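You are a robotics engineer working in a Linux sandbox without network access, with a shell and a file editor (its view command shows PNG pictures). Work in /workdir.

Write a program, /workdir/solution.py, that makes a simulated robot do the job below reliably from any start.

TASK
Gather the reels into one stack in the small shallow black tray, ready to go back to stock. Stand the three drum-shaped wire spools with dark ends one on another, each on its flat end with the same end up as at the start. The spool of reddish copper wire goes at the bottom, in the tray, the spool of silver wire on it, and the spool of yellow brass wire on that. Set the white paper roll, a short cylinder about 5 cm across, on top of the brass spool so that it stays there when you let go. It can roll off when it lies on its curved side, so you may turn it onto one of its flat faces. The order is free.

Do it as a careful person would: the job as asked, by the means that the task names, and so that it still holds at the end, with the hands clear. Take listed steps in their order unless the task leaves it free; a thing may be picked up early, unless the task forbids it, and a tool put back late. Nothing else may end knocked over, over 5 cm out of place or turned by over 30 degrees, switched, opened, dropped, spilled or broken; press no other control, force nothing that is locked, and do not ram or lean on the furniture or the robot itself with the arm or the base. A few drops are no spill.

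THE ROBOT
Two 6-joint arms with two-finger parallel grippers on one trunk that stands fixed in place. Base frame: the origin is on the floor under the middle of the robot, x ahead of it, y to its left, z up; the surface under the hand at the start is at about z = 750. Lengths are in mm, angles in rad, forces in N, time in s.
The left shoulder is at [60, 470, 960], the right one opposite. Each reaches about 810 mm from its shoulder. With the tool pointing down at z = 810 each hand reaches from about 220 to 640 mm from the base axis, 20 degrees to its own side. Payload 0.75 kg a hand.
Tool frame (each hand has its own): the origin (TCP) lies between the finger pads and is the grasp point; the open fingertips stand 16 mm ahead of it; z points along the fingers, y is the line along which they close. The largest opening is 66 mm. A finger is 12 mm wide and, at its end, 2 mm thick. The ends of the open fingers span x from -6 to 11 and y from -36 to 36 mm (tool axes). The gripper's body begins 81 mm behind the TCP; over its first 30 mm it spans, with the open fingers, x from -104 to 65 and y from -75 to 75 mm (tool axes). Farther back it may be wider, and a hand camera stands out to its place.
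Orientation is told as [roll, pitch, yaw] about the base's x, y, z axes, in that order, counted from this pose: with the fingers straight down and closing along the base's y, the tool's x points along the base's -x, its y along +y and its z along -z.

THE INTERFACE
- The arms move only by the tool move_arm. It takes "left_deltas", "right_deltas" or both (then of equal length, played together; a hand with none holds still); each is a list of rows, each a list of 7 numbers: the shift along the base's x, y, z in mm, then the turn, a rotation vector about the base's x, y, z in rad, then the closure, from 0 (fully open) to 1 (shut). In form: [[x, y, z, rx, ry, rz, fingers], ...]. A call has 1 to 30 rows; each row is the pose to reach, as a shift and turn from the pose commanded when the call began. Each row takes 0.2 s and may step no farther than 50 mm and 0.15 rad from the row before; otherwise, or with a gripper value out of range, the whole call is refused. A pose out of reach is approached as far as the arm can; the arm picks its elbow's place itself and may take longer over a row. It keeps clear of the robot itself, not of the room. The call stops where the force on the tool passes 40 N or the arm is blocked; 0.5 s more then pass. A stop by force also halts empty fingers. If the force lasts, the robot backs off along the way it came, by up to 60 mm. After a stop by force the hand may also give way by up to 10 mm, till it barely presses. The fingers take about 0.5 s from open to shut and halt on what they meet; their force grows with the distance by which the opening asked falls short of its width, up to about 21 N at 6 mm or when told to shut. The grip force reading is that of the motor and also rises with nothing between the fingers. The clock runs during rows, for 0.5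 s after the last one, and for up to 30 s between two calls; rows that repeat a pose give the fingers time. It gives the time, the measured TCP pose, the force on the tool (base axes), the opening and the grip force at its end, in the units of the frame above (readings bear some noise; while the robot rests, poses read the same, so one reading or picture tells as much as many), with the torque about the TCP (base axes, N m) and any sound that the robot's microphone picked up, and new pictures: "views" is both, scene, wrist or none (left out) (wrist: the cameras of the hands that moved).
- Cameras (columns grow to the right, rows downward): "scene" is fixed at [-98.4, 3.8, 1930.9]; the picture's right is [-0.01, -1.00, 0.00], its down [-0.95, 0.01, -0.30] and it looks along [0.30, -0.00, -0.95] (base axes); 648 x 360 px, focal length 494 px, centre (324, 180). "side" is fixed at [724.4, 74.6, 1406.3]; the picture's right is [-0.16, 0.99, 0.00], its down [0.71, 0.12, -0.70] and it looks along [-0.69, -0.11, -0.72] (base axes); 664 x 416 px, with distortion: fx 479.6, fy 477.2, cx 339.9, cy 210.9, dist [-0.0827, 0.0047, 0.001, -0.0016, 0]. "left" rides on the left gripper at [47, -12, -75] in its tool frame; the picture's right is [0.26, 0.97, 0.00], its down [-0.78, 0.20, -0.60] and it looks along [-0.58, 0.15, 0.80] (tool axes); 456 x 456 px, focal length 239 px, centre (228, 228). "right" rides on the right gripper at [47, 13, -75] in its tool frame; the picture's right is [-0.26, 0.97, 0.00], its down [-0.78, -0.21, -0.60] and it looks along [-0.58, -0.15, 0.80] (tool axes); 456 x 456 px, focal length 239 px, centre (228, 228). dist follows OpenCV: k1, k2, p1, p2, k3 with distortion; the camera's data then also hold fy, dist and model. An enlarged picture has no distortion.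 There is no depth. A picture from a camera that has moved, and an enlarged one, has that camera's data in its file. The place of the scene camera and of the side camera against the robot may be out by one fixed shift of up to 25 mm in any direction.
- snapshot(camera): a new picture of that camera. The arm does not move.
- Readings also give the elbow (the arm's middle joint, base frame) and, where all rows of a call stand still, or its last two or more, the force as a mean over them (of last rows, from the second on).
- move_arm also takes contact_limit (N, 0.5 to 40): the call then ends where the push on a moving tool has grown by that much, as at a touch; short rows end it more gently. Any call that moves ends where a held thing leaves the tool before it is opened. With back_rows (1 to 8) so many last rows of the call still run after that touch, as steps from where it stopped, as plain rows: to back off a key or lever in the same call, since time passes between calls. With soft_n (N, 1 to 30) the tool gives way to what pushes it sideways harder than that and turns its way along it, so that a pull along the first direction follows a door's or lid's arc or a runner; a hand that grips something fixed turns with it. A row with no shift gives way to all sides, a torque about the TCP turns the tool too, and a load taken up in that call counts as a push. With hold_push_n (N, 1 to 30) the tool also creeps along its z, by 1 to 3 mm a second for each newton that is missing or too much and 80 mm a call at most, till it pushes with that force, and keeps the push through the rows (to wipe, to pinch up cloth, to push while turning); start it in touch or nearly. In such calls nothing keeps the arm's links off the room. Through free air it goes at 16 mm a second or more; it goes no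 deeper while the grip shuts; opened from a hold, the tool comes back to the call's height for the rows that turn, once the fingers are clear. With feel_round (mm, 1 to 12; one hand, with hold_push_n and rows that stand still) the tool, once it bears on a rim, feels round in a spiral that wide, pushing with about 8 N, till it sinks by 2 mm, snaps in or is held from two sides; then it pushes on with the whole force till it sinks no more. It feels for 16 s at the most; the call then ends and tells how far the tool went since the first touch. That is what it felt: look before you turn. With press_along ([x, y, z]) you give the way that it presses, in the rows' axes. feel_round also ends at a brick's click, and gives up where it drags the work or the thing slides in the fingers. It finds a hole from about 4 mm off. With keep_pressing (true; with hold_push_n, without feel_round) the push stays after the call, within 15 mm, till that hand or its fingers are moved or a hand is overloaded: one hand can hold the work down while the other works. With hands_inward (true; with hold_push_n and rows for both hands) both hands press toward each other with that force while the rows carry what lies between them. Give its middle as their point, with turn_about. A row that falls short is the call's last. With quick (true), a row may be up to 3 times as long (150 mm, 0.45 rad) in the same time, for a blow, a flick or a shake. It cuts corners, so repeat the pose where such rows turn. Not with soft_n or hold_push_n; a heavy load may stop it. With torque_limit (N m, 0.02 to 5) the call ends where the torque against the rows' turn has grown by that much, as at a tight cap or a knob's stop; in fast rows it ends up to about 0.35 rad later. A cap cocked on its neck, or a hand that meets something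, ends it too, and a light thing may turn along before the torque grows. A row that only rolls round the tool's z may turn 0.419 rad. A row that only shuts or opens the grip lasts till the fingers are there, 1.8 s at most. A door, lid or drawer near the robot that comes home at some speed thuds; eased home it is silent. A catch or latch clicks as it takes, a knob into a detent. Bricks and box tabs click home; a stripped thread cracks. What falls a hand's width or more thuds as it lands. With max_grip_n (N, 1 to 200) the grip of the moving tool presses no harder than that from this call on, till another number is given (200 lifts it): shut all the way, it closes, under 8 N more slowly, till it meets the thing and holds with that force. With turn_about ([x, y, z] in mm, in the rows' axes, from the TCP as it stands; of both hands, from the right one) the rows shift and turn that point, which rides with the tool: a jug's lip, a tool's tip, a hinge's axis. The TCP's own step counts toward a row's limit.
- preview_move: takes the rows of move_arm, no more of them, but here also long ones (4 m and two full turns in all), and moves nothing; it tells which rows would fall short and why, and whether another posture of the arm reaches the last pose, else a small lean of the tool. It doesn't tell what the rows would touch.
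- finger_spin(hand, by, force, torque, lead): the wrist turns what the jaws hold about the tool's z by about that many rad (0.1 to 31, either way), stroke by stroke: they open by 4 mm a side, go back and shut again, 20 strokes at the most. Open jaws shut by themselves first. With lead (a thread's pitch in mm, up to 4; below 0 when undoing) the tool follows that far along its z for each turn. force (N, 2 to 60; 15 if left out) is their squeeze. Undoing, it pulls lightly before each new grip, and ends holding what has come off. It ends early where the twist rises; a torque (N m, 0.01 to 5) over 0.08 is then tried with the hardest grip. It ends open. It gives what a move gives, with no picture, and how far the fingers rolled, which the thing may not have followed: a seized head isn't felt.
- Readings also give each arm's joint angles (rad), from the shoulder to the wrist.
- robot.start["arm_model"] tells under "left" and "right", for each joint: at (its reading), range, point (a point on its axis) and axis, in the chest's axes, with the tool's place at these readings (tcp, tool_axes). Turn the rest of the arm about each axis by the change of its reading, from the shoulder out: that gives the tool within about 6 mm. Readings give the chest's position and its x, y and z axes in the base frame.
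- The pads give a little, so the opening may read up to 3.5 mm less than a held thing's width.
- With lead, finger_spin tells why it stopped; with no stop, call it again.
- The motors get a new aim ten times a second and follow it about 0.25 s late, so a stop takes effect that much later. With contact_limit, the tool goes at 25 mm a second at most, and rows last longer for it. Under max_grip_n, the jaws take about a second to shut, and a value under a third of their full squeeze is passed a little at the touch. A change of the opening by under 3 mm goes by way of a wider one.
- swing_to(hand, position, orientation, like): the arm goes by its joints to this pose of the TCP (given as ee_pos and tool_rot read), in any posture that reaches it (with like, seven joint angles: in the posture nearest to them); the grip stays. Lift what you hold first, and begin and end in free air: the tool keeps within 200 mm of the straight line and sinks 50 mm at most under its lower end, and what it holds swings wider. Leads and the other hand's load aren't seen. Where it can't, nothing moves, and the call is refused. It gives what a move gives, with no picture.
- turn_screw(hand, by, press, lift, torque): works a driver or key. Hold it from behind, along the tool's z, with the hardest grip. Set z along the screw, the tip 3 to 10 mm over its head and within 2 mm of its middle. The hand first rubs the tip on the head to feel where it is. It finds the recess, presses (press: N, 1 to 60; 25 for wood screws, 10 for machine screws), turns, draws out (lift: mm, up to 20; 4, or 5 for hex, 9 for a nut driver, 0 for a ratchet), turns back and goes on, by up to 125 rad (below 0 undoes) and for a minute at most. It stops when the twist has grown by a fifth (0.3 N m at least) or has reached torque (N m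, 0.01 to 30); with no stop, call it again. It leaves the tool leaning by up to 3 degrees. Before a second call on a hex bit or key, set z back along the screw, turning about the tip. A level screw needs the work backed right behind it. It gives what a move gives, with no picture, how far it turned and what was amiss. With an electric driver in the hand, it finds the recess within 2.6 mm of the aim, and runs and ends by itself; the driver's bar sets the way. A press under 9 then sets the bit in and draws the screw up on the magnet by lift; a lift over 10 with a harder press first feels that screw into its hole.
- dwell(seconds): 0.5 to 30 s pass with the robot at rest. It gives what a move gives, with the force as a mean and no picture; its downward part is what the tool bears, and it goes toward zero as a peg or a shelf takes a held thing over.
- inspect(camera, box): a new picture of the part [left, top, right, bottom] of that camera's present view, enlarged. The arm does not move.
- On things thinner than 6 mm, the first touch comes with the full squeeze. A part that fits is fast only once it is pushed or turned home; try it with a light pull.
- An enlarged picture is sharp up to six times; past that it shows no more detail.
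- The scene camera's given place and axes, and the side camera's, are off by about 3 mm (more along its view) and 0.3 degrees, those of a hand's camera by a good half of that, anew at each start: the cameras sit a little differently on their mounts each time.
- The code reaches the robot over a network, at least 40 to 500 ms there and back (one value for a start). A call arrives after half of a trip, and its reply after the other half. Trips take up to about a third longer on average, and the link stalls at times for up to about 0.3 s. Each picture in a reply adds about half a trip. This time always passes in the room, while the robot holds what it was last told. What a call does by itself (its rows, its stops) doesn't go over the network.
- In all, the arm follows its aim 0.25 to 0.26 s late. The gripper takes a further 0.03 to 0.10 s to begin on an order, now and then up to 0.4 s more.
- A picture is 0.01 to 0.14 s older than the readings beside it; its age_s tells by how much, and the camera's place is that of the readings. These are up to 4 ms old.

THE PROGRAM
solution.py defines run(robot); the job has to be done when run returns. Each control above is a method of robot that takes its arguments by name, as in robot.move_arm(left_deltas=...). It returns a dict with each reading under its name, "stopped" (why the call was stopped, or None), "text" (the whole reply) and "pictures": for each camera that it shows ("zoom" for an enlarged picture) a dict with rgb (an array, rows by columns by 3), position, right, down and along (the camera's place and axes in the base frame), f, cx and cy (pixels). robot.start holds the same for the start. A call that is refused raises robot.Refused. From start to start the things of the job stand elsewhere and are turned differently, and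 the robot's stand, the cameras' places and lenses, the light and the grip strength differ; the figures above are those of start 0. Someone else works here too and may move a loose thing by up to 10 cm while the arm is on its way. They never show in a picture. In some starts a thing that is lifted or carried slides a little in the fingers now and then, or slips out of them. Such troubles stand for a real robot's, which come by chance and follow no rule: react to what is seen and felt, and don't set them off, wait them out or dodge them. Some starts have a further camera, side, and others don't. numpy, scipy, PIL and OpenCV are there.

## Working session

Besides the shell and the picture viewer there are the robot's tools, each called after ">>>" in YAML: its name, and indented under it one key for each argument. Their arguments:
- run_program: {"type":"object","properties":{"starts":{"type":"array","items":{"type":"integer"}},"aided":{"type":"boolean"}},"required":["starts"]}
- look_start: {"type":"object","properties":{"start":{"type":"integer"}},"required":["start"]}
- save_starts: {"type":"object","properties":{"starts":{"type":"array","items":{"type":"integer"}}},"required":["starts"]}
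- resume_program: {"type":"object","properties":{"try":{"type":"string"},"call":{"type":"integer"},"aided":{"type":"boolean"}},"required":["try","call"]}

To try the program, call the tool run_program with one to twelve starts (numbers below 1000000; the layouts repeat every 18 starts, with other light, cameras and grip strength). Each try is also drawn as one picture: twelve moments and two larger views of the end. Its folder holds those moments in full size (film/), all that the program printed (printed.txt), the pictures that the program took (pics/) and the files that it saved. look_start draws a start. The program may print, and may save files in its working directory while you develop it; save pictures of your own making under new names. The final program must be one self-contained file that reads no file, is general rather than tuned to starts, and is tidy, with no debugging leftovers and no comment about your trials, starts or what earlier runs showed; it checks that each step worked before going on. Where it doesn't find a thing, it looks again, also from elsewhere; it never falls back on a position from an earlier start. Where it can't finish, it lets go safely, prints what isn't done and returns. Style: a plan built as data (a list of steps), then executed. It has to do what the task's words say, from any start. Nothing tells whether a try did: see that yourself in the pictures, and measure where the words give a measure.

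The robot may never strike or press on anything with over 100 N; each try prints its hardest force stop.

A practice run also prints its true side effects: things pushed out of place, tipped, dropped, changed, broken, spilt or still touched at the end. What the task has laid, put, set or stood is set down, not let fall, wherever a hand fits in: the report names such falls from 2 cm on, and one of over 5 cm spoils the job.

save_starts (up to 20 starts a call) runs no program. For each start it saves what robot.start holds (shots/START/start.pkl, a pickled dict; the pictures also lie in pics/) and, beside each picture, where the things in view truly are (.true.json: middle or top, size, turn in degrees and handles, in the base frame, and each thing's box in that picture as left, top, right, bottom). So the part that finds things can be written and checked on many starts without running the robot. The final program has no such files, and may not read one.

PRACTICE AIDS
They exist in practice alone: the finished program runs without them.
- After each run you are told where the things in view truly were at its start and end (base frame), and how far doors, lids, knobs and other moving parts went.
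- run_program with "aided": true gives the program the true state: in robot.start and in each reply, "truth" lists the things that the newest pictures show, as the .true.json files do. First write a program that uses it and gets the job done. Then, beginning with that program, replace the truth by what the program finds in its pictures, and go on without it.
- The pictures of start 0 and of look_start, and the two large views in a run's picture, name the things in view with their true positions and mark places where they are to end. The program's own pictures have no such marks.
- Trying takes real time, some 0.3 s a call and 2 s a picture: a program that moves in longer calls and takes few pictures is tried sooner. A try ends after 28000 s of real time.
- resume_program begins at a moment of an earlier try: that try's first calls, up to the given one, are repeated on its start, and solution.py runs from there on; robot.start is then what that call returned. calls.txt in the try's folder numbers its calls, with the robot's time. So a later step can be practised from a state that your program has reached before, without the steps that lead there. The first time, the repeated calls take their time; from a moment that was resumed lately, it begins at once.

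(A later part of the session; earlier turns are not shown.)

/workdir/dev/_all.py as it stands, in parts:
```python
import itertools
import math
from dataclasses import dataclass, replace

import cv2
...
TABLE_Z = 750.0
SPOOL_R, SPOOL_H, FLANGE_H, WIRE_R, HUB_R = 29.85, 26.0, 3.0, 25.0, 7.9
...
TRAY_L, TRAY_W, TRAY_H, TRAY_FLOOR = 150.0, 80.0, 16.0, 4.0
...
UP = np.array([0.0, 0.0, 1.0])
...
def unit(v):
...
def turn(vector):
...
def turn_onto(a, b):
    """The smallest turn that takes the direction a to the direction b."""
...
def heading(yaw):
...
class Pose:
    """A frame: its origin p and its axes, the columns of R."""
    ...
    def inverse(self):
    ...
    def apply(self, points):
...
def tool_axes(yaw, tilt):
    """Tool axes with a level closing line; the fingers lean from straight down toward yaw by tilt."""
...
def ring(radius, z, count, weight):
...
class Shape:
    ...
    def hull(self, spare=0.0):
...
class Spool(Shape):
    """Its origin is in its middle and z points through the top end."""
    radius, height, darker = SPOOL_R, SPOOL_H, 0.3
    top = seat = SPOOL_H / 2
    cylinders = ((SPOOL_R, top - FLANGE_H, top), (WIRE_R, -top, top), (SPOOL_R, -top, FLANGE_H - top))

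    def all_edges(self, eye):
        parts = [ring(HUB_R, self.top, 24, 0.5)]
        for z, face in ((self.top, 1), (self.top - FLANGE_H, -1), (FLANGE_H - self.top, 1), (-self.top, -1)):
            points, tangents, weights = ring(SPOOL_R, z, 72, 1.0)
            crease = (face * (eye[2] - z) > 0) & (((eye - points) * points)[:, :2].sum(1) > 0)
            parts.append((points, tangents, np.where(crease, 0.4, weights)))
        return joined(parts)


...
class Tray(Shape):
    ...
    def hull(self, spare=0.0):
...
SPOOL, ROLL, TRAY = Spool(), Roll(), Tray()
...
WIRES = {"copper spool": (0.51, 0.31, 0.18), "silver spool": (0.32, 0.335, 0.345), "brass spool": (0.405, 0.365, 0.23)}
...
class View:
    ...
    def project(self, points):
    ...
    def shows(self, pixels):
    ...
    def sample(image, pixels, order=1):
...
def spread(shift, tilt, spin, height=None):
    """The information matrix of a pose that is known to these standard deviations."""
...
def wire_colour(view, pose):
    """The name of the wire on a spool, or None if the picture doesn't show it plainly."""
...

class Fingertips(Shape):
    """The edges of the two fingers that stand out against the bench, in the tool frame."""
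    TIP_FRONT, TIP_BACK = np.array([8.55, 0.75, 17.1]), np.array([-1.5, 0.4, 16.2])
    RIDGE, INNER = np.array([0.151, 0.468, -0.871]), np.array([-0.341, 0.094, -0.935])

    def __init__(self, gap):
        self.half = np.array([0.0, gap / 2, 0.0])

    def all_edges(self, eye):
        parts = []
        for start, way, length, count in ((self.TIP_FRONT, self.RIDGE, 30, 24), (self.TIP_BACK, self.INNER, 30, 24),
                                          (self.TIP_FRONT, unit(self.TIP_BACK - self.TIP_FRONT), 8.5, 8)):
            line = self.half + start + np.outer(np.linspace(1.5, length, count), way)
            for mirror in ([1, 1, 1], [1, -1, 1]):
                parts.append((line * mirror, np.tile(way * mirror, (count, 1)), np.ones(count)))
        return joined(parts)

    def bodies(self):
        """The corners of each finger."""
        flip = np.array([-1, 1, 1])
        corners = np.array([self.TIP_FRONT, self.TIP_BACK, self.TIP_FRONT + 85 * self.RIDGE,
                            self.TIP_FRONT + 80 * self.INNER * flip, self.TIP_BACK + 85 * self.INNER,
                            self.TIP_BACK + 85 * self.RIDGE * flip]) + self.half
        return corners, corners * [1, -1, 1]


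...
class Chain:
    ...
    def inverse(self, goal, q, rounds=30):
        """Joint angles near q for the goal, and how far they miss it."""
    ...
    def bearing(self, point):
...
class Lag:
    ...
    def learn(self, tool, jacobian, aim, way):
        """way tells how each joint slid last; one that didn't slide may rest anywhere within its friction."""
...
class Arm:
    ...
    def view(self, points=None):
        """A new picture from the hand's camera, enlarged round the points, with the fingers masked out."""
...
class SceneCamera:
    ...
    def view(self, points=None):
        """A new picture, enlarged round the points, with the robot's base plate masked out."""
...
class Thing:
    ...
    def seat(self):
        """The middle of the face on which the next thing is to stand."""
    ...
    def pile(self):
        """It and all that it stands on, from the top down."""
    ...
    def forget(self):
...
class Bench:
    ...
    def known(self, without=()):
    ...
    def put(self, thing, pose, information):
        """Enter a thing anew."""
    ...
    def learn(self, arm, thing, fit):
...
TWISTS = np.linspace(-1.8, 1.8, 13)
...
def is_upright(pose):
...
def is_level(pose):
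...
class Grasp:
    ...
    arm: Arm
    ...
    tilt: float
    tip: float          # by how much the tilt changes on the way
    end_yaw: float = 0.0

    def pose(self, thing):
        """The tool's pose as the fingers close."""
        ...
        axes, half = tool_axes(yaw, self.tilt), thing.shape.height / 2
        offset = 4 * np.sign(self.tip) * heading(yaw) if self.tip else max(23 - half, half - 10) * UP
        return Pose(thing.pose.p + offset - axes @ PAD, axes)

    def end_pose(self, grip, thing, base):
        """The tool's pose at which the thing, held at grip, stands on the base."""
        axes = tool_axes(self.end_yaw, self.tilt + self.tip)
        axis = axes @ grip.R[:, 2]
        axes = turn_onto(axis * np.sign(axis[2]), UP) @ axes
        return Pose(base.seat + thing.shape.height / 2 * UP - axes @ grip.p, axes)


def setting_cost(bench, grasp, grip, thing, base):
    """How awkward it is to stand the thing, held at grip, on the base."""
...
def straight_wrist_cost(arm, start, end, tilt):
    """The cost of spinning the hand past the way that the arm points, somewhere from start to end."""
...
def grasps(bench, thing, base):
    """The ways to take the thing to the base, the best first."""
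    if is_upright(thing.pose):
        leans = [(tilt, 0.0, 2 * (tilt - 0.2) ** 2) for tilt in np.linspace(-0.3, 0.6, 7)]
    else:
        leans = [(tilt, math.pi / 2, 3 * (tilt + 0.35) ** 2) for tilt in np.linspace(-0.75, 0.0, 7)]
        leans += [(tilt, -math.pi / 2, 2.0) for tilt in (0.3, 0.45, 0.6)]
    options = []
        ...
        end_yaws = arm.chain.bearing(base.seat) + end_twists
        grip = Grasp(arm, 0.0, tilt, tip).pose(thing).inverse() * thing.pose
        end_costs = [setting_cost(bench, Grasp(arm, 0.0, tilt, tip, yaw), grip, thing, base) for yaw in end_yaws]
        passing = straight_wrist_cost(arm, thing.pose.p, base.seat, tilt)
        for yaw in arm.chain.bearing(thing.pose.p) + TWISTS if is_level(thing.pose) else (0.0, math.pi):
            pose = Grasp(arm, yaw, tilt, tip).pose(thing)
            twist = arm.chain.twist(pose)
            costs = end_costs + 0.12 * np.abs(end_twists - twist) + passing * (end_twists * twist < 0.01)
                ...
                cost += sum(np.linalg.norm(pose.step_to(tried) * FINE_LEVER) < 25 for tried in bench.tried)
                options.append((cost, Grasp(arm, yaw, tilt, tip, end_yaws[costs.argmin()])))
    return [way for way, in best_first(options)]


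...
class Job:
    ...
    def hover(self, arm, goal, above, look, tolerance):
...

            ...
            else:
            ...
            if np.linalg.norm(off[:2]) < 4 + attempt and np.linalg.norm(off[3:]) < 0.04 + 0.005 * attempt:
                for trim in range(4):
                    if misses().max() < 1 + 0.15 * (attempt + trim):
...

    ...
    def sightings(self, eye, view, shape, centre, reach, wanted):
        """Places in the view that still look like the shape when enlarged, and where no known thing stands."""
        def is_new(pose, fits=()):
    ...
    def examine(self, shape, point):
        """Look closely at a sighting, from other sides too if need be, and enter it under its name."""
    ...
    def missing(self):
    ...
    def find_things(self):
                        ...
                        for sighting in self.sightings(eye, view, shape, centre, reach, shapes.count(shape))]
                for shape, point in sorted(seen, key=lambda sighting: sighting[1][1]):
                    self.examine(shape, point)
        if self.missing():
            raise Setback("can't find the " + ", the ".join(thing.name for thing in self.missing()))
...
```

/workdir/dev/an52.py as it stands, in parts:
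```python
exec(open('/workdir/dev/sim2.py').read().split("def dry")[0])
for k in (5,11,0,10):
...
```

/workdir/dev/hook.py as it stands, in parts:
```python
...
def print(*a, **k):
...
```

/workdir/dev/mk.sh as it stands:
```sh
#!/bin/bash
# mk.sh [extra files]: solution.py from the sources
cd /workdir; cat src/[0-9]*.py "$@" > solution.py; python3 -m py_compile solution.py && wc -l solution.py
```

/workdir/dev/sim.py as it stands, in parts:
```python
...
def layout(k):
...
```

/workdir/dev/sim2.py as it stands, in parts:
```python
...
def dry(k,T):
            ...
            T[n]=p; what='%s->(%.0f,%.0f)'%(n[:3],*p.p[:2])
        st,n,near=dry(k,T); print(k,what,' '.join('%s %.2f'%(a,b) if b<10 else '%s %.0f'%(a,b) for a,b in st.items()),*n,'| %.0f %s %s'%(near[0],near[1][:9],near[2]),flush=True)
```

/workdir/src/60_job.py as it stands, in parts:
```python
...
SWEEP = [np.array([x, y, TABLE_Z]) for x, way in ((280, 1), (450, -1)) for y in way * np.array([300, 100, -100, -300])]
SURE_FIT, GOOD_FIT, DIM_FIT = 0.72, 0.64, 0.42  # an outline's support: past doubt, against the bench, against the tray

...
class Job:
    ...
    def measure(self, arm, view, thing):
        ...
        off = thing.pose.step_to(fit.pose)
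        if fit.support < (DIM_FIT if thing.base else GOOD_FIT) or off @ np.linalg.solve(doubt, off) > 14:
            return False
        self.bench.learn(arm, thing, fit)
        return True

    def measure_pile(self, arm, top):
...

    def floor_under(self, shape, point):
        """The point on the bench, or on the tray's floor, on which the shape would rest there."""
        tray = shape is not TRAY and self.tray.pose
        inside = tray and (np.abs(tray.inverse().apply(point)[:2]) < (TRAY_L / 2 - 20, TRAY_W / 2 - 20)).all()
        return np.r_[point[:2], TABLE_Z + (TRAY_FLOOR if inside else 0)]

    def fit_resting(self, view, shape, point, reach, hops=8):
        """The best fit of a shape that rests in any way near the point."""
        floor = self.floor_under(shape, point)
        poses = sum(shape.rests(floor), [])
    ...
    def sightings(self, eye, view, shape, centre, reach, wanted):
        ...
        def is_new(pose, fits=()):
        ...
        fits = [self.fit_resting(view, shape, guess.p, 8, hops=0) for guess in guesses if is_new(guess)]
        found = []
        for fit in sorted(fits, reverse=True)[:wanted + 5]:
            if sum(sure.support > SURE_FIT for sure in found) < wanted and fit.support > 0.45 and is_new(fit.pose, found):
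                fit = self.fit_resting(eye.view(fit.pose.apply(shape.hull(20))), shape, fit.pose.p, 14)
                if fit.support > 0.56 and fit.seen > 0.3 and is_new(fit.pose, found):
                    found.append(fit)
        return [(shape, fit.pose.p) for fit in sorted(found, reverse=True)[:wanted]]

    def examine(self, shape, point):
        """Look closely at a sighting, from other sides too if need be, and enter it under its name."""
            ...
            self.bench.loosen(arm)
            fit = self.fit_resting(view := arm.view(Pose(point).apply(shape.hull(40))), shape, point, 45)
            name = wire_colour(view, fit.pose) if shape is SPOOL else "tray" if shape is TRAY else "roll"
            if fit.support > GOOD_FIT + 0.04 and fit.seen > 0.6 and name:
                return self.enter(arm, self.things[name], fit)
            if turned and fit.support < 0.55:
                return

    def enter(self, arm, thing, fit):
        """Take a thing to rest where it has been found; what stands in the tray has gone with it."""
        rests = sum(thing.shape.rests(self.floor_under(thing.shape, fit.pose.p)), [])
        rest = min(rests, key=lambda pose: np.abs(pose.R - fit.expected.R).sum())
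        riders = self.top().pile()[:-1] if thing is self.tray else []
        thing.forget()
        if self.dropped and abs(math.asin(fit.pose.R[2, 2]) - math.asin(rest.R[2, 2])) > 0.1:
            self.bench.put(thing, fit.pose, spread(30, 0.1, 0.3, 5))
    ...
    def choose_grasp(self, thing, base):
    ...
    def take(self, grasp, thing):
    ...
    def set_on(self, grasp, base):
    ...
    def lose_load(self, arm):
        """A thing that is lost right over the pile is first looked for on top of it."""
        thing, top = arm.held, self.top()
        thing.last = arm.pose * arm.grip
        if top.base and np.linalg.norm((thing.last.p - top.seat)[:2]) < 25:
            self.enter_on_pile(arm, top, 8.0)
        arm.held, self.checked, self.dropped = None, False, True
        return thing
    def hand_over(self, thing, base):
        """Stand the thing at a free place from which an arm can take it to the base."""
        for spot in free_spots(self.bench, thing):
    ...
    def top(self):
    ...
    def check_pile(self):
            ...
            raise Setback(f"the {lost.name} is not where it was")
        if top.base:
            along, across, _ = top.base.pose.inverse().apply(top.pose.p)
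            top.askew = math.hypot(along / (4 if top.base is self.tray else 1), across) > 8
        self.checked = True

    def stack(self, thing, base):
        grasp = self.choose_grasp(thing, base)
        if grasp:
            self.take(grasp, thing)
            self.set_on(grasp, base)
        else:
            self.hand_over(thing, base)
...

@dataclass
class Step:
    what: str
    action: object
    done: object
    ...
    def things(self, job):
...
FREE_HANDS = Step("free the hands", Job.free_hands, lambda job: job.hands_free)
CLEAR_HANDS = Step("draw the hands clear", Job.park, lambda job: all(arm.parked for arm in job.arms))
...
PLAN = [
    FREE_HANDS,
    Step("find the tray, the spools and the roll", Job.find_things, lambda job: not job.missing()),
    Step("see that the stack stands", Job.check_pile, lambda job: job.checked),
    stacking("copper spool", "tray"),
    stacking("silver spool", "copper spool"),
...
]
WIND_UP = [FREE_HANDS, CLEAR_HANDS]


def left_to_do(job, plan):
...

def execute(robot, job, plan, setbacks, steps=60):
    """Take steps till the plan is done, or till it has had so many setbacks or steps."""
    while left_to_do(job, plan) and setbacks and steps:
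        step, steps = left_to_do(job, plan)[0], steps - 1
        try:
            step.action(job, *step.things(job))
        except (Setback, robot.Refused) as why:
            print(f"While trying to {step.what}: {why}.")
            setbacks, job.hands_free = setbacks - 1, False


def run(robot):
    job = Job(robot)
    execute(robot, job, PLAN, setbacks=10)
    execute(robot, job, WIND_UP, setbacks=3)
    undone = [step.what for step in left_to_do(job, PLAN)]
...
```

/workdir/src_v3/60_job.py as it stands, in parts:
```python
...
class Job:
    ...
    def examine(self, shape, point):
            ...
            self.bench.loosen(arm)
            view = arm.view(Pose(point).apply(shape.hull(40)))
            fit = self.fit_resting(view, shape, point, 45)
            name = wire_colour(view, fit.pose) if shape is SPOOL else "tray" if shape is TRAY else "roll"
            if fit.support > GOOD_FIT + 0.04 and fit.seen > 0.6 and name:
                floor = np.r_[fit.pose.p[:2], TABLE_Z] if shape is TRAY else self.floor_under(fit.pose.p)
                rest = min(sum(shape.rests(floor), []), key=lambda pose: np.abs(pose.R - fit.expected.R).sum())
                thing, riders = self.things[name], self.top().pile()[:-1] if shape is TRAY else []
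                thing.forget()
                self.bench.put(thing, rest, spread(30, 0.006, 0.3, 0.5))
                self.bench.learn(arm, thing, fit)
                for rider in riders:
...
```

```bash
cd /workdir; cp -r src src_v4; python3 - <<'E'
import re
def sub(path, old, new, count=1):
    s=open(path).read(); assert s.count(old)>=1, (path, old); assert count!=1 or s.count(old)==1, (path, old, s.count(old))
    open(path,'w').write(s.replace(old,new))
G,V,A,B,P,J=['src/%s.py'%n for n in ('10_geometry','20_vision','30_arm','40_bench','50_plan','60_job')]
sub(G,"import math\n","import math\nfrom collections import Counter\n")
sub(G,'"""Its origin is in its middle and z points through the top end."""','"""Its origin is in its middle and z points through the top end, which shows a hub."""')
sub(V,'''class Fingertips(Shape):''','''def top_end(view, pose):
    """The end of a spool that has the hub, 1 or -1 along its z, or None if the picture shows neither end well."""
    eye = pose.inverse().apply(view.camera.p)
    end = np.sign(eye[2])
    pixels = view.project(pose.apply(np.array([ring(HUB_R + out, end * SPOOL.top, 36, 0)[0]
                                               for out in np.linspace(-2, 2, 9)])))
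    if abs(eye[2]) < 0.35 * np.linalg.norm(eye) or not view.shows(pixels).all():
        return None
    grey = view.sample(view.grey, pixels)
    return end if np.percentile(np.ptp(grey, axis=0), 75) > 0.25 * (np.median(grey[-1]) + 10) else -end


class Fingertips(Shape):''')
sub(P,'''@dataclass
class Grasp:
    """A way to take a thing across its diameter and to stand it on its end."""
''','''def is_upside_down(thing):
    return thing.shape is SPOOL and thing.pose.R[2, 2] < -0.7


def is_centred(thing, base):
    along, across, _ = base.pose.inverse().apply(thing.pose.p)
    return math.hypot(along / (5 if base.shape is TRAY else 1), across) < 8


def stands_on(thing, base):
    height = thing.pose.p[2] - thing.shape.height / 2 - base.seat[2]
    return is_level(thing.pose) and not is_upside_down(thing) and is_centred(thing, base) and abs(height) < 4


@dataclass
class Grasp:
    """A way to take a thing across its diameter and to stand it on its end, or else to lay it on its side."""
''')
sub(P,'''    end_yaw: float = 0.0
''','''    end_yaw: float = 0.0
    lays: bool = False
''')
sub(P,'''        offset = 4 * np.sign(self.tip) * heading(yaw) if self.tip else max(23 - half, half - 10) * UP
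''','''        if is_upright(thing.pose):
            offset = max(23 - half, half - 10) * UP
        else:
            offset = max(23 - half, 4) * np.sign(self.tip) * heading(yaw)
''')
sub(P,'''        """The tool's pose at which the thing, held at grip, stands on the base."""
        axes = tool_axes(self.end_yaw, self.tilt + self.tip)
        axis = axes @ grip.R[:, 2]
        axes = turn_onto(axis * np.sign(axis[2]), UP) @ axes
        return Pose(base.seat + thing.shape.height / 2 * UP - axes @ grip.p, axes)
''','''        """The tool's pose at which the thing, held at grip, rests on the base."""
        axes = tool_axes(self.end_yaw, self.tilt + self.tip)
        axis = axes @ grip.R[:, 2]
        axes = turn_onto(axis, unit(axis * ((1, 1, 0) if self.lays else UP))) @ axes
        height = thing.shape.radius if self.lays else thing.shape.height / 2
        return Pose(base.seat + height * UP - axes @ grip.p, axes)
''')
sub(P,'''    """The ways to take the thing to the base, the best first."""
    if is_upright(thing.pose):
''','''    """The ways to take the thing to the base, the best first. A spool that is upside down is laid on its side."""
    lays = is_upside_down(thing)
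    if is_upright(thing.pose) and not lays:
''')
sub(P,'''        grip = Grasp(arm, 0.0, tilt, tip).pose(thing).inverse() * thing.pose
        end_costs = [setting_cost(bench, Grasp(arm, 0.0, tilt, tip, yaw), grip, thing, base) for yaw in end_yaws]
        passing = straight_wrist_cost(arm, thing.pose.p, base.seat, tilt)
        for yaw in arm.chain.bearing(thing.pose.p) + TWISTS if is_level(thing.pose) else (0.0, math.pi):
            pose = Grasp(arm, yaw, tilt, tip).pose(thing)
''','''        kind = Grasp(arm, 0.0, tilt, tip, lays=lays)
        grip = kind.pose(thing).inverse() * thing.pose
        end_costs = [setting_cost(bench, replace(kind, end_yaw=yaw), grip, thing, base) for yaw in end_yaws]
        passing = straight_wrist_cost(arm, thing.pose.p, base.seat, tilt)
        if is_level(thing.pose):
            yaws = arm.chain.bearing(thing.pose.p) + TWISTS
        elif is_upright(thing.pose) or thing.shape is ROLL:
            yaws = 0.0, math.pi
        else:
            yaws = [math.pi * (tip < 0)]    # the way that brings a spool's top end up
        for yaw in yaws:
            pose = replace(kind, yaw=yaw).pose(thing)
''')
sub(P,"options.append((cost, Grasp(arm, yaw, tilt, tip, end_yaws[costs.argmin()])))","options.append((cost, replace(kind, yaw=yaw, end_yaw=end_yaws[costs.argmin()])))")

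sub(J,"SURE_FIT, GOOD_FIT, DIM_FIT = 0.72, 0.64, 0.42  # an outline's support: past doubt, against the bench, against the tray",
      "GOOD_FIT, DIM_FIT = 0.64, 0.42      # the least support of a true outline: against the bench, and against dark things")
sub(J,"        if fit.support < (DIM_FIT if thing.base else GOOD_FIT) or off @ np.linalg.solve(doubt, off) > 14:",
      "        plain = fit.support > DIM_FIT if thing.base else self.margin(thing.shape, fit) > 0\n        if not plain or off @ np.linalg.solve(doubt, off) > 14:")
sub(J,'''    def floor_under(self, shape, point):
        """The point on the bench, or on the tray's floor, on which the shape would rest there."""
        tray = shape is not TRAY and self.tray.pose
        inside = tray and (np.abs(tray.inverse().apply(point)[:2]) < (TRAY_L / 2 - 20, TRAY_W / 2 - 20)).all()
        return np.r_[point[:2], TABLE_Z + (TRAY_FLOOR if inside else 0)]
''','''    def over_tray(self, point, spare):
        tray = self.tray.pose
        return tray is not None and (np.abs(tray.inverse().apply(point)[:2]) - spare < (TRAY_L / 2, TRAY_W / 2)).all()

    def margin(self, shape, fit):
        """By how much a fit's support passes what a true one has at that place."""
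        return fit.support - (DIM_FIT if shape is SPOOL and self.over_tray(fit.pose.p, 15) else GOOD_FIT)

    def floor_under(self, point):
        """The point on the bench, or on the tray's floor, on which a thing would rest there."""
        return np.r_[point[:2], TABLE_Z + TRAY_FLOOR * self.over_tray(point, -20)]
''')
sub(J,"floor = self.floor_under(shape, point)","floor = self.floor_under(point)")
sub(J,'''        found = []
        for fit in sorted(fits, reverse=True)[:wanted + 5]:
            if sum(sure.support > SURE_FIT for sure in found) < wanted and fit.support > 0.45 and is_new(fit.pose, found):
                fit = self.fit_resting(eye.view(fit.pose.apply(shape.hull(20))), shape, fit.pose.p, 14)
                if fit.support > 0.56 and fit.seen > 0.3 and is_new(fit.pose, found):
                    found.append(fit)
        return [(shape, fit.pose.p) for fit in sorted(found, reverse=True)[:wanted]]
''','''        found = []
        for fit in sorted(fits, reverse=True)[:wanted + 5]:
            sure = sum(other.support > GOOD_FIT + 0.08 for other in found)
            if sure < wanted and self.margin(shape, fit) > -0.19 and is_new(fit.pose, found):
                fit = self.fit_resting(eye.view(fit.pose.apply(shape.hull(20))), shape, fit.pose.p, 14)
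                if self.margin(shape, fit) > -0.08 and fit.seen > 0.3 and is_new(fit.pose, found):
                    found.append(fit)
        return [(shape, fit.pose.p) for fit in sorted(found, reverse=True)[:wanted + self.dropped]]
''')
sub(J,'''            fit = self.fit_resting(view := arm.view(Pose(point).apply(shape.hull(40))), shape, point, 45)
            name = wire_colour(view, fit.pose) if shape is SPOOL else "tray" if shape is TRAY else "roll"
            if fit.support > GOOD_FIT + 0.04 and fit.seen > 0.6 and name:
                return self.enter(arm, self.things[name], fit)
            if turned and fit.support < 0.55:
                return
''','''            view = arm.view(Pose(point).apply(shape.hull(40)))
            fit = self.fit_resting(view, shape, point, 45)
            thing = self.things.get(wire_colour(view, fit.pose) if shape is SPOOL else shape.name)
            end = top_end(view, fit.pose) if shape is SPOOL and self.dropped else 1
            if thing and end and fit.seen > 0.6:
                if fit.support > GOOD_FIT + 0.04 or (self.margin(shape, fit) > 0.04 and thing.pose is None):
                    return self.enter(arm, thing, fit, end)
            if turned and self.margin(shape, fit) < -0.09:
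                return
''')
sub(J,'''    def enter(self, arm, thing, fit):
        """Take a thing to rest where it has been found; what stands in the tray has gone with it."""
        rests = sum(thing.shape.rests(self.floor_under(thing.shape, fit.pose.p)), [])
        rest = min(rests, key=lambda pose: np.abs(pose.R - fit.expected.R).sum())
        riders = self.top().pile()[:-1] if thing is self.tray else []
        thing.forget()
''','''    def enter(self, arm, thing, fit, end):
        """Take a thing to rest where it has been found; what stands in the tray has gone with it."""
        riders = self.top().pile()[:-1] if thing is self.tray else []
        thing.forget()
        rests = sum(thing.shape.rests(self.floor_under(fit.pose.p)), [])
        rest = min(rests, key=lambda pose: np.abs(pose.R - fit.expected.R).sum())
''')
sub(J,'''        self.bench.learn(arm, thing, fit)
        for rider''','''        self.bench.learn(arm, thing, fit)
        thing.pose *= Pose(R=np.diag([1, end, end]))
        for rider''')
sub(J,'''        thing.last = arm.pose * arm.grip
        if top.base and''','''        thing.last = arm.pose * arm.grip
        for other in self.bench.known():
            self.bench.put(other, other.pose, spread(5, 0.02, 0.08, 1.5))
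        if top.base and''')
sub(J,'''        """A thing that is lost right over the pile is first looked for on top of it."""''','''        """A thing that falls may shift the others. If it falls right over the pile, it is first looked for there."""''')
sub(J,'''        """Stand the thing at a free place from which an arm can take it to the base."""''','''        """Move the thing to a free place from which an arm can take it to the base."""''')
sub(J,'''        if top.base:
            along, across, _ = top.base.pose.inverse().apply(top.pose.p)
            top.askew = math.hypot(along / (4 if top.base is self.tray else 1), across) > 8
        self.checked = True
''','''        top.askew = top.base is not None and not is_centred(top, top.base)
        self.checked = True
''')
sub(J,'''        grasp = self.choose_grasp(thing, base)
        if grasp:
            self.take(grasp, thing)
            self.set_on(grasp, base)
        else:''','''        if stands_on(thing, base):
            thing.base, self.checked = base, False
            return
        grasp = not is_upside_down(thing) and self.choose_grasp(thing, base)
        if grasp:
            self.take(grasp, thing)
            self.set_on(grasp, base)
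        else:''')
sub(J,'''def execute(robot, job, plan, setbacks, steps=60):
    """Take steps till the plan is done, or till it has had so many setbacks or steps."""
    while left_to_do(job, plan) and setbacks and steps:
        step, steps = left_to_do(job, plan)[0], steps - 1
        try:
            step.action(job, *step.things(job))
        except (Setback, robot.Refused) as why:
            print(f"While trying to {step.what}: {why}.")
            setbacks, job.hands_free = setbacks - 1, False
''','''def execute(robot, job, plan):
    """Take steps till the plan is done, or till the setbacks show that it can't be."""
    setbacks = Counter()
    for _ in range(MOST_STEPS):
        steps = left_to_do(job, plan)
        if not steps or sum(setbacks.values()) >= MOST_SETBACKS or MOST_REPEATS in setbacks.values():
            return
        try:
            steps[0].action(job, *steps[0].things(job))
        except (Setback, robot.Refused) as why:
            print(f"While trying to {steps[0].what}: {why}.")
            setbacks[str(why)] += 1
            job.hands_free = False
''')
sub(J,'''WIND_UP = [FREE_HANDS, CLEAR_HANDS]
''','''WIND_UP = [FREE_HANDS, CLEAR_HANDS]
MOST_STEPS, MOST_SETBACKS, MOST_REPEATS = 70, 14, 4
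''')
sub(J,"execute(robot, job, PLAN, setbacks=10)","execute(robot, job, PLAN)")
sub(J,"execute(robot, job, WIND_UP, setbacks=3)","execute(robot, job, WIND_UP)")
sub(J,'''wire_colour(view, fit.pose) if shape is SPOOL else shape.name)''','''wire_colour(view, fit.pose) if shape is SPOOL else "tray" if shape is TRAY else "roll")''')
E
grep -n "self.things.get" src/60_job.py; cat dev/sim2.py | head -60
```

```text
200:            thing = self.things.get(wire_colour(view, fit.pose) if shape is SPOOL else "tray" if shape is TRAY else "roll")
# geometry-only dry run with true clutter boxes and random displacements:  sim2.py SEED LAYOUTS...  (SEED 0: no displacement)
exec(open('/workdir/dev/sim.py').read().split("class Stat")[0])
def raw(k):
    S={}
    for f in glob.glob(f'/workdir/shots/{k}/pics/*.true.json'):
        j=json.load(open(f)); j=j if isinstance(j,list) else j.get('things',j)
        for x in j:
            if 'centre' in x and len(x.get('size',[]))==3 and x['name'] not in NM.values(): S[x['name']]=x
    return S
ALL=[raw(k) for k in range(18)]; REF='malachite wrapped pendant'
def boxes(k):
    S=dict(ALL[k])
    for o in ALL:
        d=np.array(S[REF]['centre'])-o[REF]['centre']
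        for n,x in o.items():
            if n not in S and 'coin' not in n: S[n]=dict(x,centre=np.array(x['centre'])+d)
    return [(n,Pose(x['centre'],turn(UP*math.radians(x.get('yaw',0)))).inverse(),np.array(x['size'])/2) for n,x in S.items() if x['centre'][2]>745 and x['centre'][0]<800 and abs(x['centre'][1])<800]
def room(pts,B): return min((np.linalg.norm(np.maximum(np.abs(P.apply(pts))-h,0),axis=1).min(),n) for n,P,h in B)
def dry(k,T):
    job=Job(Fake(pickle.load(open(f'/workdir/shots/{k}/start.pkl','rb')))); B=boxes(k)
    st=dict(stretch=0,q5=9,spare=9,rows=0,high=0); notes=[]; near=[(999,'')]
    def follow(arm,path,free):
        for q in path[1:]:
            t=arm.chain.forward(q)[0]
            st['stretch']=max(st['stretch'],np.linalg.norm(arm.chain.reach(t))); st['q5']=min(st['q5'],q[4])
            st['spare']=min(st['spare'],(q-arm.chain.limits[:,0]).min(),(arm.chain.limits[:,1]-q).min()); st['rows']+=1
            near.append(room(t.apply(body_points(arm)),B)+((arm.held.name[:3] if arm.held else '')+' at %s tilt %.2f'%(t.p.round(),math.acos(min(1,-t.R[2,2]))),))
            if arm.held: st['high']=max(st['high'],(t*arm.grip).apply(arm.held.shape.hull())[:,2].min()-750)
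        arm.q=path[-1]; arm.take_pose(arm.chain.forward(arm.q)[0])
    Arm.follow=follow; Arm.reaches=lambda s,p:True; Arm.calibrate=lambda s:None
    def fingers(s,c): s.closure=c; s.gap=2*job._t.shape.radius-3 if c else 66
    Arm.set_fingers=fingers; Arm.view=lambda s,p=None:None
    job.measure_grip=lambda *a:None; job.require=lambda *a:None; job.measure_pile=lambda a,t:{job.tray:True,t:True}
    lower=job.lower
    def lw(arm,goal,beyond): lower(arm,goal,0.0); return 0.0
    job.lower=lw
    for n,p in T.items():
        if not job.watch(np.r_[p.p[:2],765]): notes.append('NOVIEW '+n)
        job.bench.put(job.things[n],p,spread(1,.01,.01))
    take=job.take
    def tk(g,t): job._t=t; notes.append('%s%+.1f/%.2f%s'%(g.arm.side[0],g.arm.chain.twist(g.pose(t)),g.tilt,'!' if g.tip<0 else '')); take(g,t)
    job.take=tk
    try:
        for s in PLAN[3:7]:
            for _ in range(3):
                if s.done(job,*s.things(job)): break
                job.stack(*s.things(job))
                for t in job.missing(): notes.append('RELAY(%.0f,%.0f)'%tuple(t.last.p[:2])); job.bench.put(t,Pose(np.r_[t.last.p[:2],750+t.shape.height/2]),spread(1,.01,.01))
            job.check_pile()
        job.park()
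    except Setback as e: notes.append('FAIL '+str(e))
    return st,notes,min(near)
if __name__=='__main__':
    seed=int(sys.argv[1])
    for k in map(int,sys.argv[2:]):
        T=layout(k); what=''
        if seed:
            rng=np.random.default_rng(seed*100+k); B=boxes(k)
            while True:
                n=rng.choice(list(T),p=[.15,.15,.3,.3,.1]); p=T[n].nudged(np.r_[rng.uniform(80,100)*heading(rng.uniform(0,7)),0,0,0])
```

```bash
cd /workdir; cat > dev/sub.py <<'E'
def sub(path, old, new, count=1):
    s=open(path).read(); assert s.count(old)>=1, (path, old); assert count!=1 or s.count(old)==1, (path, old, s.count(old))
    open(path,'w').write(s.replace(old,new))
G,V,A,B,P,J=['/workdir/src/%s.py'%n for n in ('10_geometry','20_vision','30_arm','40_bench','50_plan','60_job')]
E
python3 - <<'E'
exec(open('dev/sub.py').read())
sub(J,"GOOD_FIT, DIM_FIT = 0.64, 0.42      # the least support of a true outline: against the bench, and against dark things",
 "SURE_FIT, GOOD_FIT, DIM_FIT = 0.72, 0.64, 0.42  # an outline's support: past doubt, against the bench, against the tray")
sub(J,"other.support > GOOD_FIT + 0.08 for","other.support > SURE_FIT for")
sub(J,"        return [(shape, fit.pose.p) for fit in sorted(found, reverse=True)[:wanted + self.dropped]]\n","        return [(shape, fit) for fit in found]\n")
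sub(J,'''"""Places in the view that still look like the shape when enlarged, and where no known thing stands."""''','''"""Fits in the view that still look like the shape when enlarged, at places where no known thing stands."""''')
sub(J,'''                for shape, point in sorted(seen, key=lambda sighting: sighting[1][1]):
                    self.examine(shape, point)
''','''                seen.sort(key=lambda sighting: (-min(sighting[1].support, SURE_FIT), sighting[1].pose.p[1]))
                for shape, fit in seen:
                    if any(thing.shape is shape for thing in self.missing()):
                        self.examine(shape, fit.pose.p)
''')
sub(J,'''            thing = self.things.get(wire_colour(view, fit.pose) if shape is SPOOL else "tray" if shape is TRAY else "roll")
''','''            name = wire_colour(view, fit.pose) if shape is SPOOL else "tray" if shape is TRAY else "roll"
''')
sub(J,'''            if thing and end and fit.seen > 0.6:
''','''            if name and end and fit.seen > 0.6:
                thing = self.things[name]
''')
E
dev/mk.sh; cat dev/sim.py | head -40; time python3 dev/sim2.py 0 0 5 7 11
```

```text
1613 solution.py
# geometry-only dry run of the plan: checks the routes
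exec(open('/workdir/dev/lib.py').read())
NM={'copper spool':'copper wire spool','silver spool':'silver wire spool','brass spool':'brass wire spool','roll':'tag roll','tray':'black tray'}
def layout(k):
    T={}
    for f in glob.glob(f'/workdir/shots/{k}/pics/*.true.json')+glob.glob(f'/workdir/shots/{k}/*.true.json'):
        j=json.load(open(f)); j=j if isinstance(j,list) else j.get('things',j)
        for n,m in NM.items():
            t=truth(j,m)
            if t: T[n]=t[1]
            elif n=='tray':
                for x in j:
                    if x['name']==m and n not in T: T[n]=Pose([*x['top'][:2],750],turn(UP*math.radians(x['yaw'])))
    return T
class Fake:
    def __init__(s,start): s.start=start
class Stat: pass
def dry(k,T,verbose=False):
    job=Job(Fake(pickle.load(open(f'/workdir/shots/{k}/start.pkl','rb'))))
    st=dict(stretch=0,q5=9,spare=9,jump=0,room=99,rows=0,high=0); notes=[]
    def follow(arm,path,free):
        for q0,q in zip(path,path[1:]):
            t=arm.chain.forward(q)[0]
            st['stretch']=max(st['stretch'],np.linalg.norm(arm.chain.reach(t))); st['q5']=min(st['q5'],q[4]); st['jump']=max(st['jump'],abs(q-q0).max())
            st['spare']=min(st['spare'],(q-arm.chain.limits[:,0]).min(),(arm.chain.limits[:,1]-q).min()); st['rows']+=1
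            if arm.held: st['high']=max(st['high'],(t*arm.grip).apply(arm.held.shape.hull())[:,2].min()-750)
        if len(sys.argv)<6 and path[:,4].min()<.4:
            i=path[:,4].argmin(); d=lambda q:(lambda t:'%s tilt %.2f tw %.2f st %.0f q5 %.2f'%(t.p.round(),math.acos(-t.R[2,2]),arm.chain.twist(t),np.linalg.norm(arm.chain.reach(t)),q[4]))(arm.chain.forward(q)[0])
            print(k,arm.side,arm.held and arm.held.name,i,len(path),d(path[0]),'|',d(path[i]),'|',d(path[-1]))
        arm.q=path[-1]; arm.take_pose(arm.chain.forward(arm.q)[0])
    Arm.follow=follow; Arm.reaches=lambda s,p:True; Arm.calibrate=lambda s:None
    def fingers(s,c): s.closure=c; s.gap=2*job._t.shape.radius-3 if c else 66
    Arm.set_fingers=fingers; Arm.view=lambda s,p=None:None
    job.measure_grip=lambda *a:None; job.require=lambda *a:None; job.measure_pile=lambda a,t:[job.tray,t]
    for n,p in T.items(): job.bench.put(job.things[n],p,spread(1,.01,.01))
    take=job.take
    def tk(g,t): job._t=t; notes.append('%s%+.1f/%.2f%s'%(g.arm.side[0],g.arm.chain.twist(g.pose(t)),g.tilt,'!' if g.tip<0 else '')); take(g,t)
    job.take=tk
    try:
        for s in PLAN[3:]:
0  stretch 545 q5 0.54 spare 0.32 rows 586 high 122 r+0.0/0.30 r+1.5/0.30 l+0.9/0.45 r-0.5/0.00 | 49 bench sca cop at [400. -20. 786.] tilt 0.29
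5  stretch 545 q5 0.51 spare 0.27 rows 457 high 112 r-0.3/0.30 r-0.3/0.15 r-0.3/0.60 r+1.5/-0.12 | 13 cash box  at [ 453. -288.  775.] tilt 0.13
7  stretch 551 q5 0.35 spare 0.08 rows 602 high 112 l+0.6/-0.15 r+1.5/0.60 l+0.0/0.00 r-3.0/-0.50 | 14 bench sca  at [420. -54. 773.] tilt 0.49
11  stretch 550 q5 0.42 spare 0.27 rows 564 high 122 l+0.9/0.45 r-0.9/0.60 l+0.9/0.45 r+0.1/0.00 | 11 cash box  at [ 473. -298.  775.] tilt 0.02
real	0m18.139s
user	0m17.612s
sys	0m0.203s
```

```bash
cd /workdir; cat > dev/sim3.py <<'E'
# dry run with a spool upside down or lying: sim3.py SEED LAYOUTS...
src=open('/workdir/dev/sim2.py').read().split("if __name__")[0]
src=src.replace("job.bench.put(t,Pose(np.r_[t.last.p[:2],750+t.shape.height/2]),spread(1,.01,.01))","job.bench.put(t,t.last,spread(1,.01,.01))")
src=src.replace("notes.append('RELAY(%.0f,%.0f)'%tuple(t.last.p[:2]))","notes.append('RELAY(%.0f,%.0f,%.0f up %.1f)'%(*t.last.p,t.last.R[2,2]))")
src=src.replace("    job.take=tk\n","    job.take=tk\n    eop=job.enter_on_pile\n    def e2(arm,base,d):\n        if arm.held.shape is SPOOL and (arm.pose*arm.grip).R[2,2]<.99: notes.append('WRONG END UP')\n        eop(arm,base,d)\n    job.enter_on_pile=e2\n").replace("range(3):","range(4):")
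exec(src)
seed=int(sys.argv[1])
for k in map(int,sys.argv[2:]):
    T=layout(k); rng=np.random.default_rng(seed*100+k); n=rng.choice(list(WIRES)); mode=rng.choice(['flip','lie'])
    p=T[n].p
    if rng.random()<.5:
        while True:
            p=T['tray'].p+rng.uniform(80,130)*heading(rng.uniform(0,7))
            if 240<p[0]<430 and all(np.linalg.norm((p-o.p)[:2])>70 for m,o in T.items() if m!=n) and (np.abs(T['tray'].inverse().apply(p)[:2])>(110,75)).any(): break
    T[n]=Pose([*p[:2],763],np.diag([1,-1,-1])) if mode=='flip' else Pose([*p[:2],780],turn(UP*rng.uniform(0,7))@turn([0,math.pi/2,0]))
    st,notes,near=dry(k,T)
    print(k,mode,n[:3],p[:2].round(),'q5 %.2f spare %.2f high %.0f'%(st['q5'],st['spare'],st['high']),' '.join(notes),'| %.0f %s'%(near[0],near[1][:10]))
E
(python3 dev/sim3.py 1 0 1 2 3 4 5 6 7 8 > /tmp/a.txt 2>&1 & python3 dev/sim3.py 1 9 10 11 12 13 14 15 16 17 > /tmp/b.txt 2>&1; wait); cat /tmp/a.txt /tmp/b.txt
```

```text
0 lie bra [357. 169.] q5 0.33 spare 0.27 high 122 r+0.0/0.30 r+1.5/0.30 l+2.8/-0.75 r-0.5/0.00 | 49 bench scal
1 lie cop [291.  46.] q5 0.54 spare 0.35 high 112 l+1.6/-0.50 r-0.3/0.15 l+1.2/0.45 r-1.4/-0.25 | 36 cash box
2 flip sil [ 273. -104.] q5 0.35 spare 0.18 high 112 l-1.5/0.15 r+0.6/-0.62 RELAY(260,15,780 up 0.0) r+0.9/-0.25 l+0.3/0.15 r-2.4/-0.25 | 33 cash box
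3 flip sil [273. -51.] q5 0.35 spare 0.22 high 112 r+0.6/0.45 l+1.8/-0.50 RELAY(275,60,780 up -0.0) l-0.9/-0.25 l+0.9/0.60 r-0.2/-0.25 | 47 cash box
4 lie bra [433. 285.] q5 0.35 spare 0.18 high 137 l+0.9/0.45 l+0.3/0.45 l+1.9/-0.50 r-1.3/0.30! | 40 bench scal
5 lie cop [337. -15.] q5 0.84 spare 0.69 high 0 FAIL no arm can take the copper spool to the tray | 169 cash box
6 lie sil [316.  63.] q5 0.52 spare 0.30 high 112 l-1.5/0.45 l-1.6/-0.25 l+0.9/0.30 r-2.6/-0.38 | 9 cash box
7 lie cop [317.  12.] q5 0.96 spare 0.44 high 25 l+1.9/-0.50 FAIL the copper spool sits badly in the fingers | 45 bench scal
8 lie cop [252.  92.] q5 0.46 spare 0.31 high 136 l+1.9/-0.62 r+1.8/0.15 l+0.6/0.30 r+2.7/-0.75 | 69 cash box
9 lie sil [ 222. -124.] q5 0.35 spare 0.28 high 112 l-1.8/0.15 r-2.1/-0.38 l+0.3/0.15 r-1.4/-0.38 | 69 rubber sta
10 lie sil [ 352. -226.] q5 0.46 spare 0.35 high 112 r-0.6/0.45 r-2.0/-0.38 l+0.9/0.60 r+1.1/-0.25 | 16 cash box
11 flip sil [374.  45.] q5 0.55 spare 0.24 high 122 l+0.9/0.45 l-1.8/-0.62 RELAY(350,-45,780 up 0.0) r-1.4/-0.25 l+0.9/0.45 r+0.1/0.00 | 11 cash box
12 flip cop [343.  11.] q5 0.32 spare 0.28 high 112 l-1.8/-0.62 RELAY(350,105,780 up 0.0) l+0.9/-0.50 r-0.9/0.30 l+0.9/0.60 r+1.3/0.00 | 49 malachite 
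13 flip cop [ 376. -137.] q5 0.32 spare 0.33 high 112 r+0.9/-0.50 RELAY(335,75,780 up 0.0) l+1.5/-0.50 r-0.9/0.30 l+0.9/0.60 r-0.5/-0.12 | 78 bench scal
14 lie cop [262.  -9.] q5 0.96 spare 0.66 high 0 FAIL no arm can take the copper spool to the tray | 133 cash box
15 lie sil [337. -92.] q5 0.31 spare 0.20 high 112 l+0.9/0.45 r+2.9/-0.25 l+1.2/0.45 r+1.3/-0.38 | 35 cash box
16 flip cop [247.  21.] q5 0.33 spare 0.28 high 111 l+1.5/-0.50 RELAY(290,-60,780 up 0.0) r-2.8/-0.75 r+1.8/0.15 l+0.9/0.45 r-2.4/-0.75 | 46 cash box
17 lie cop [308.  95.] q5 0.90 spare 0.57 high 0 FAIL no arm can take the copper spool to the tray | 144 water jug
```

```bash
cd /workdir; dev/mk.sh dev/hook.py dev/drop.py
```

```text
1718 solution.py
```

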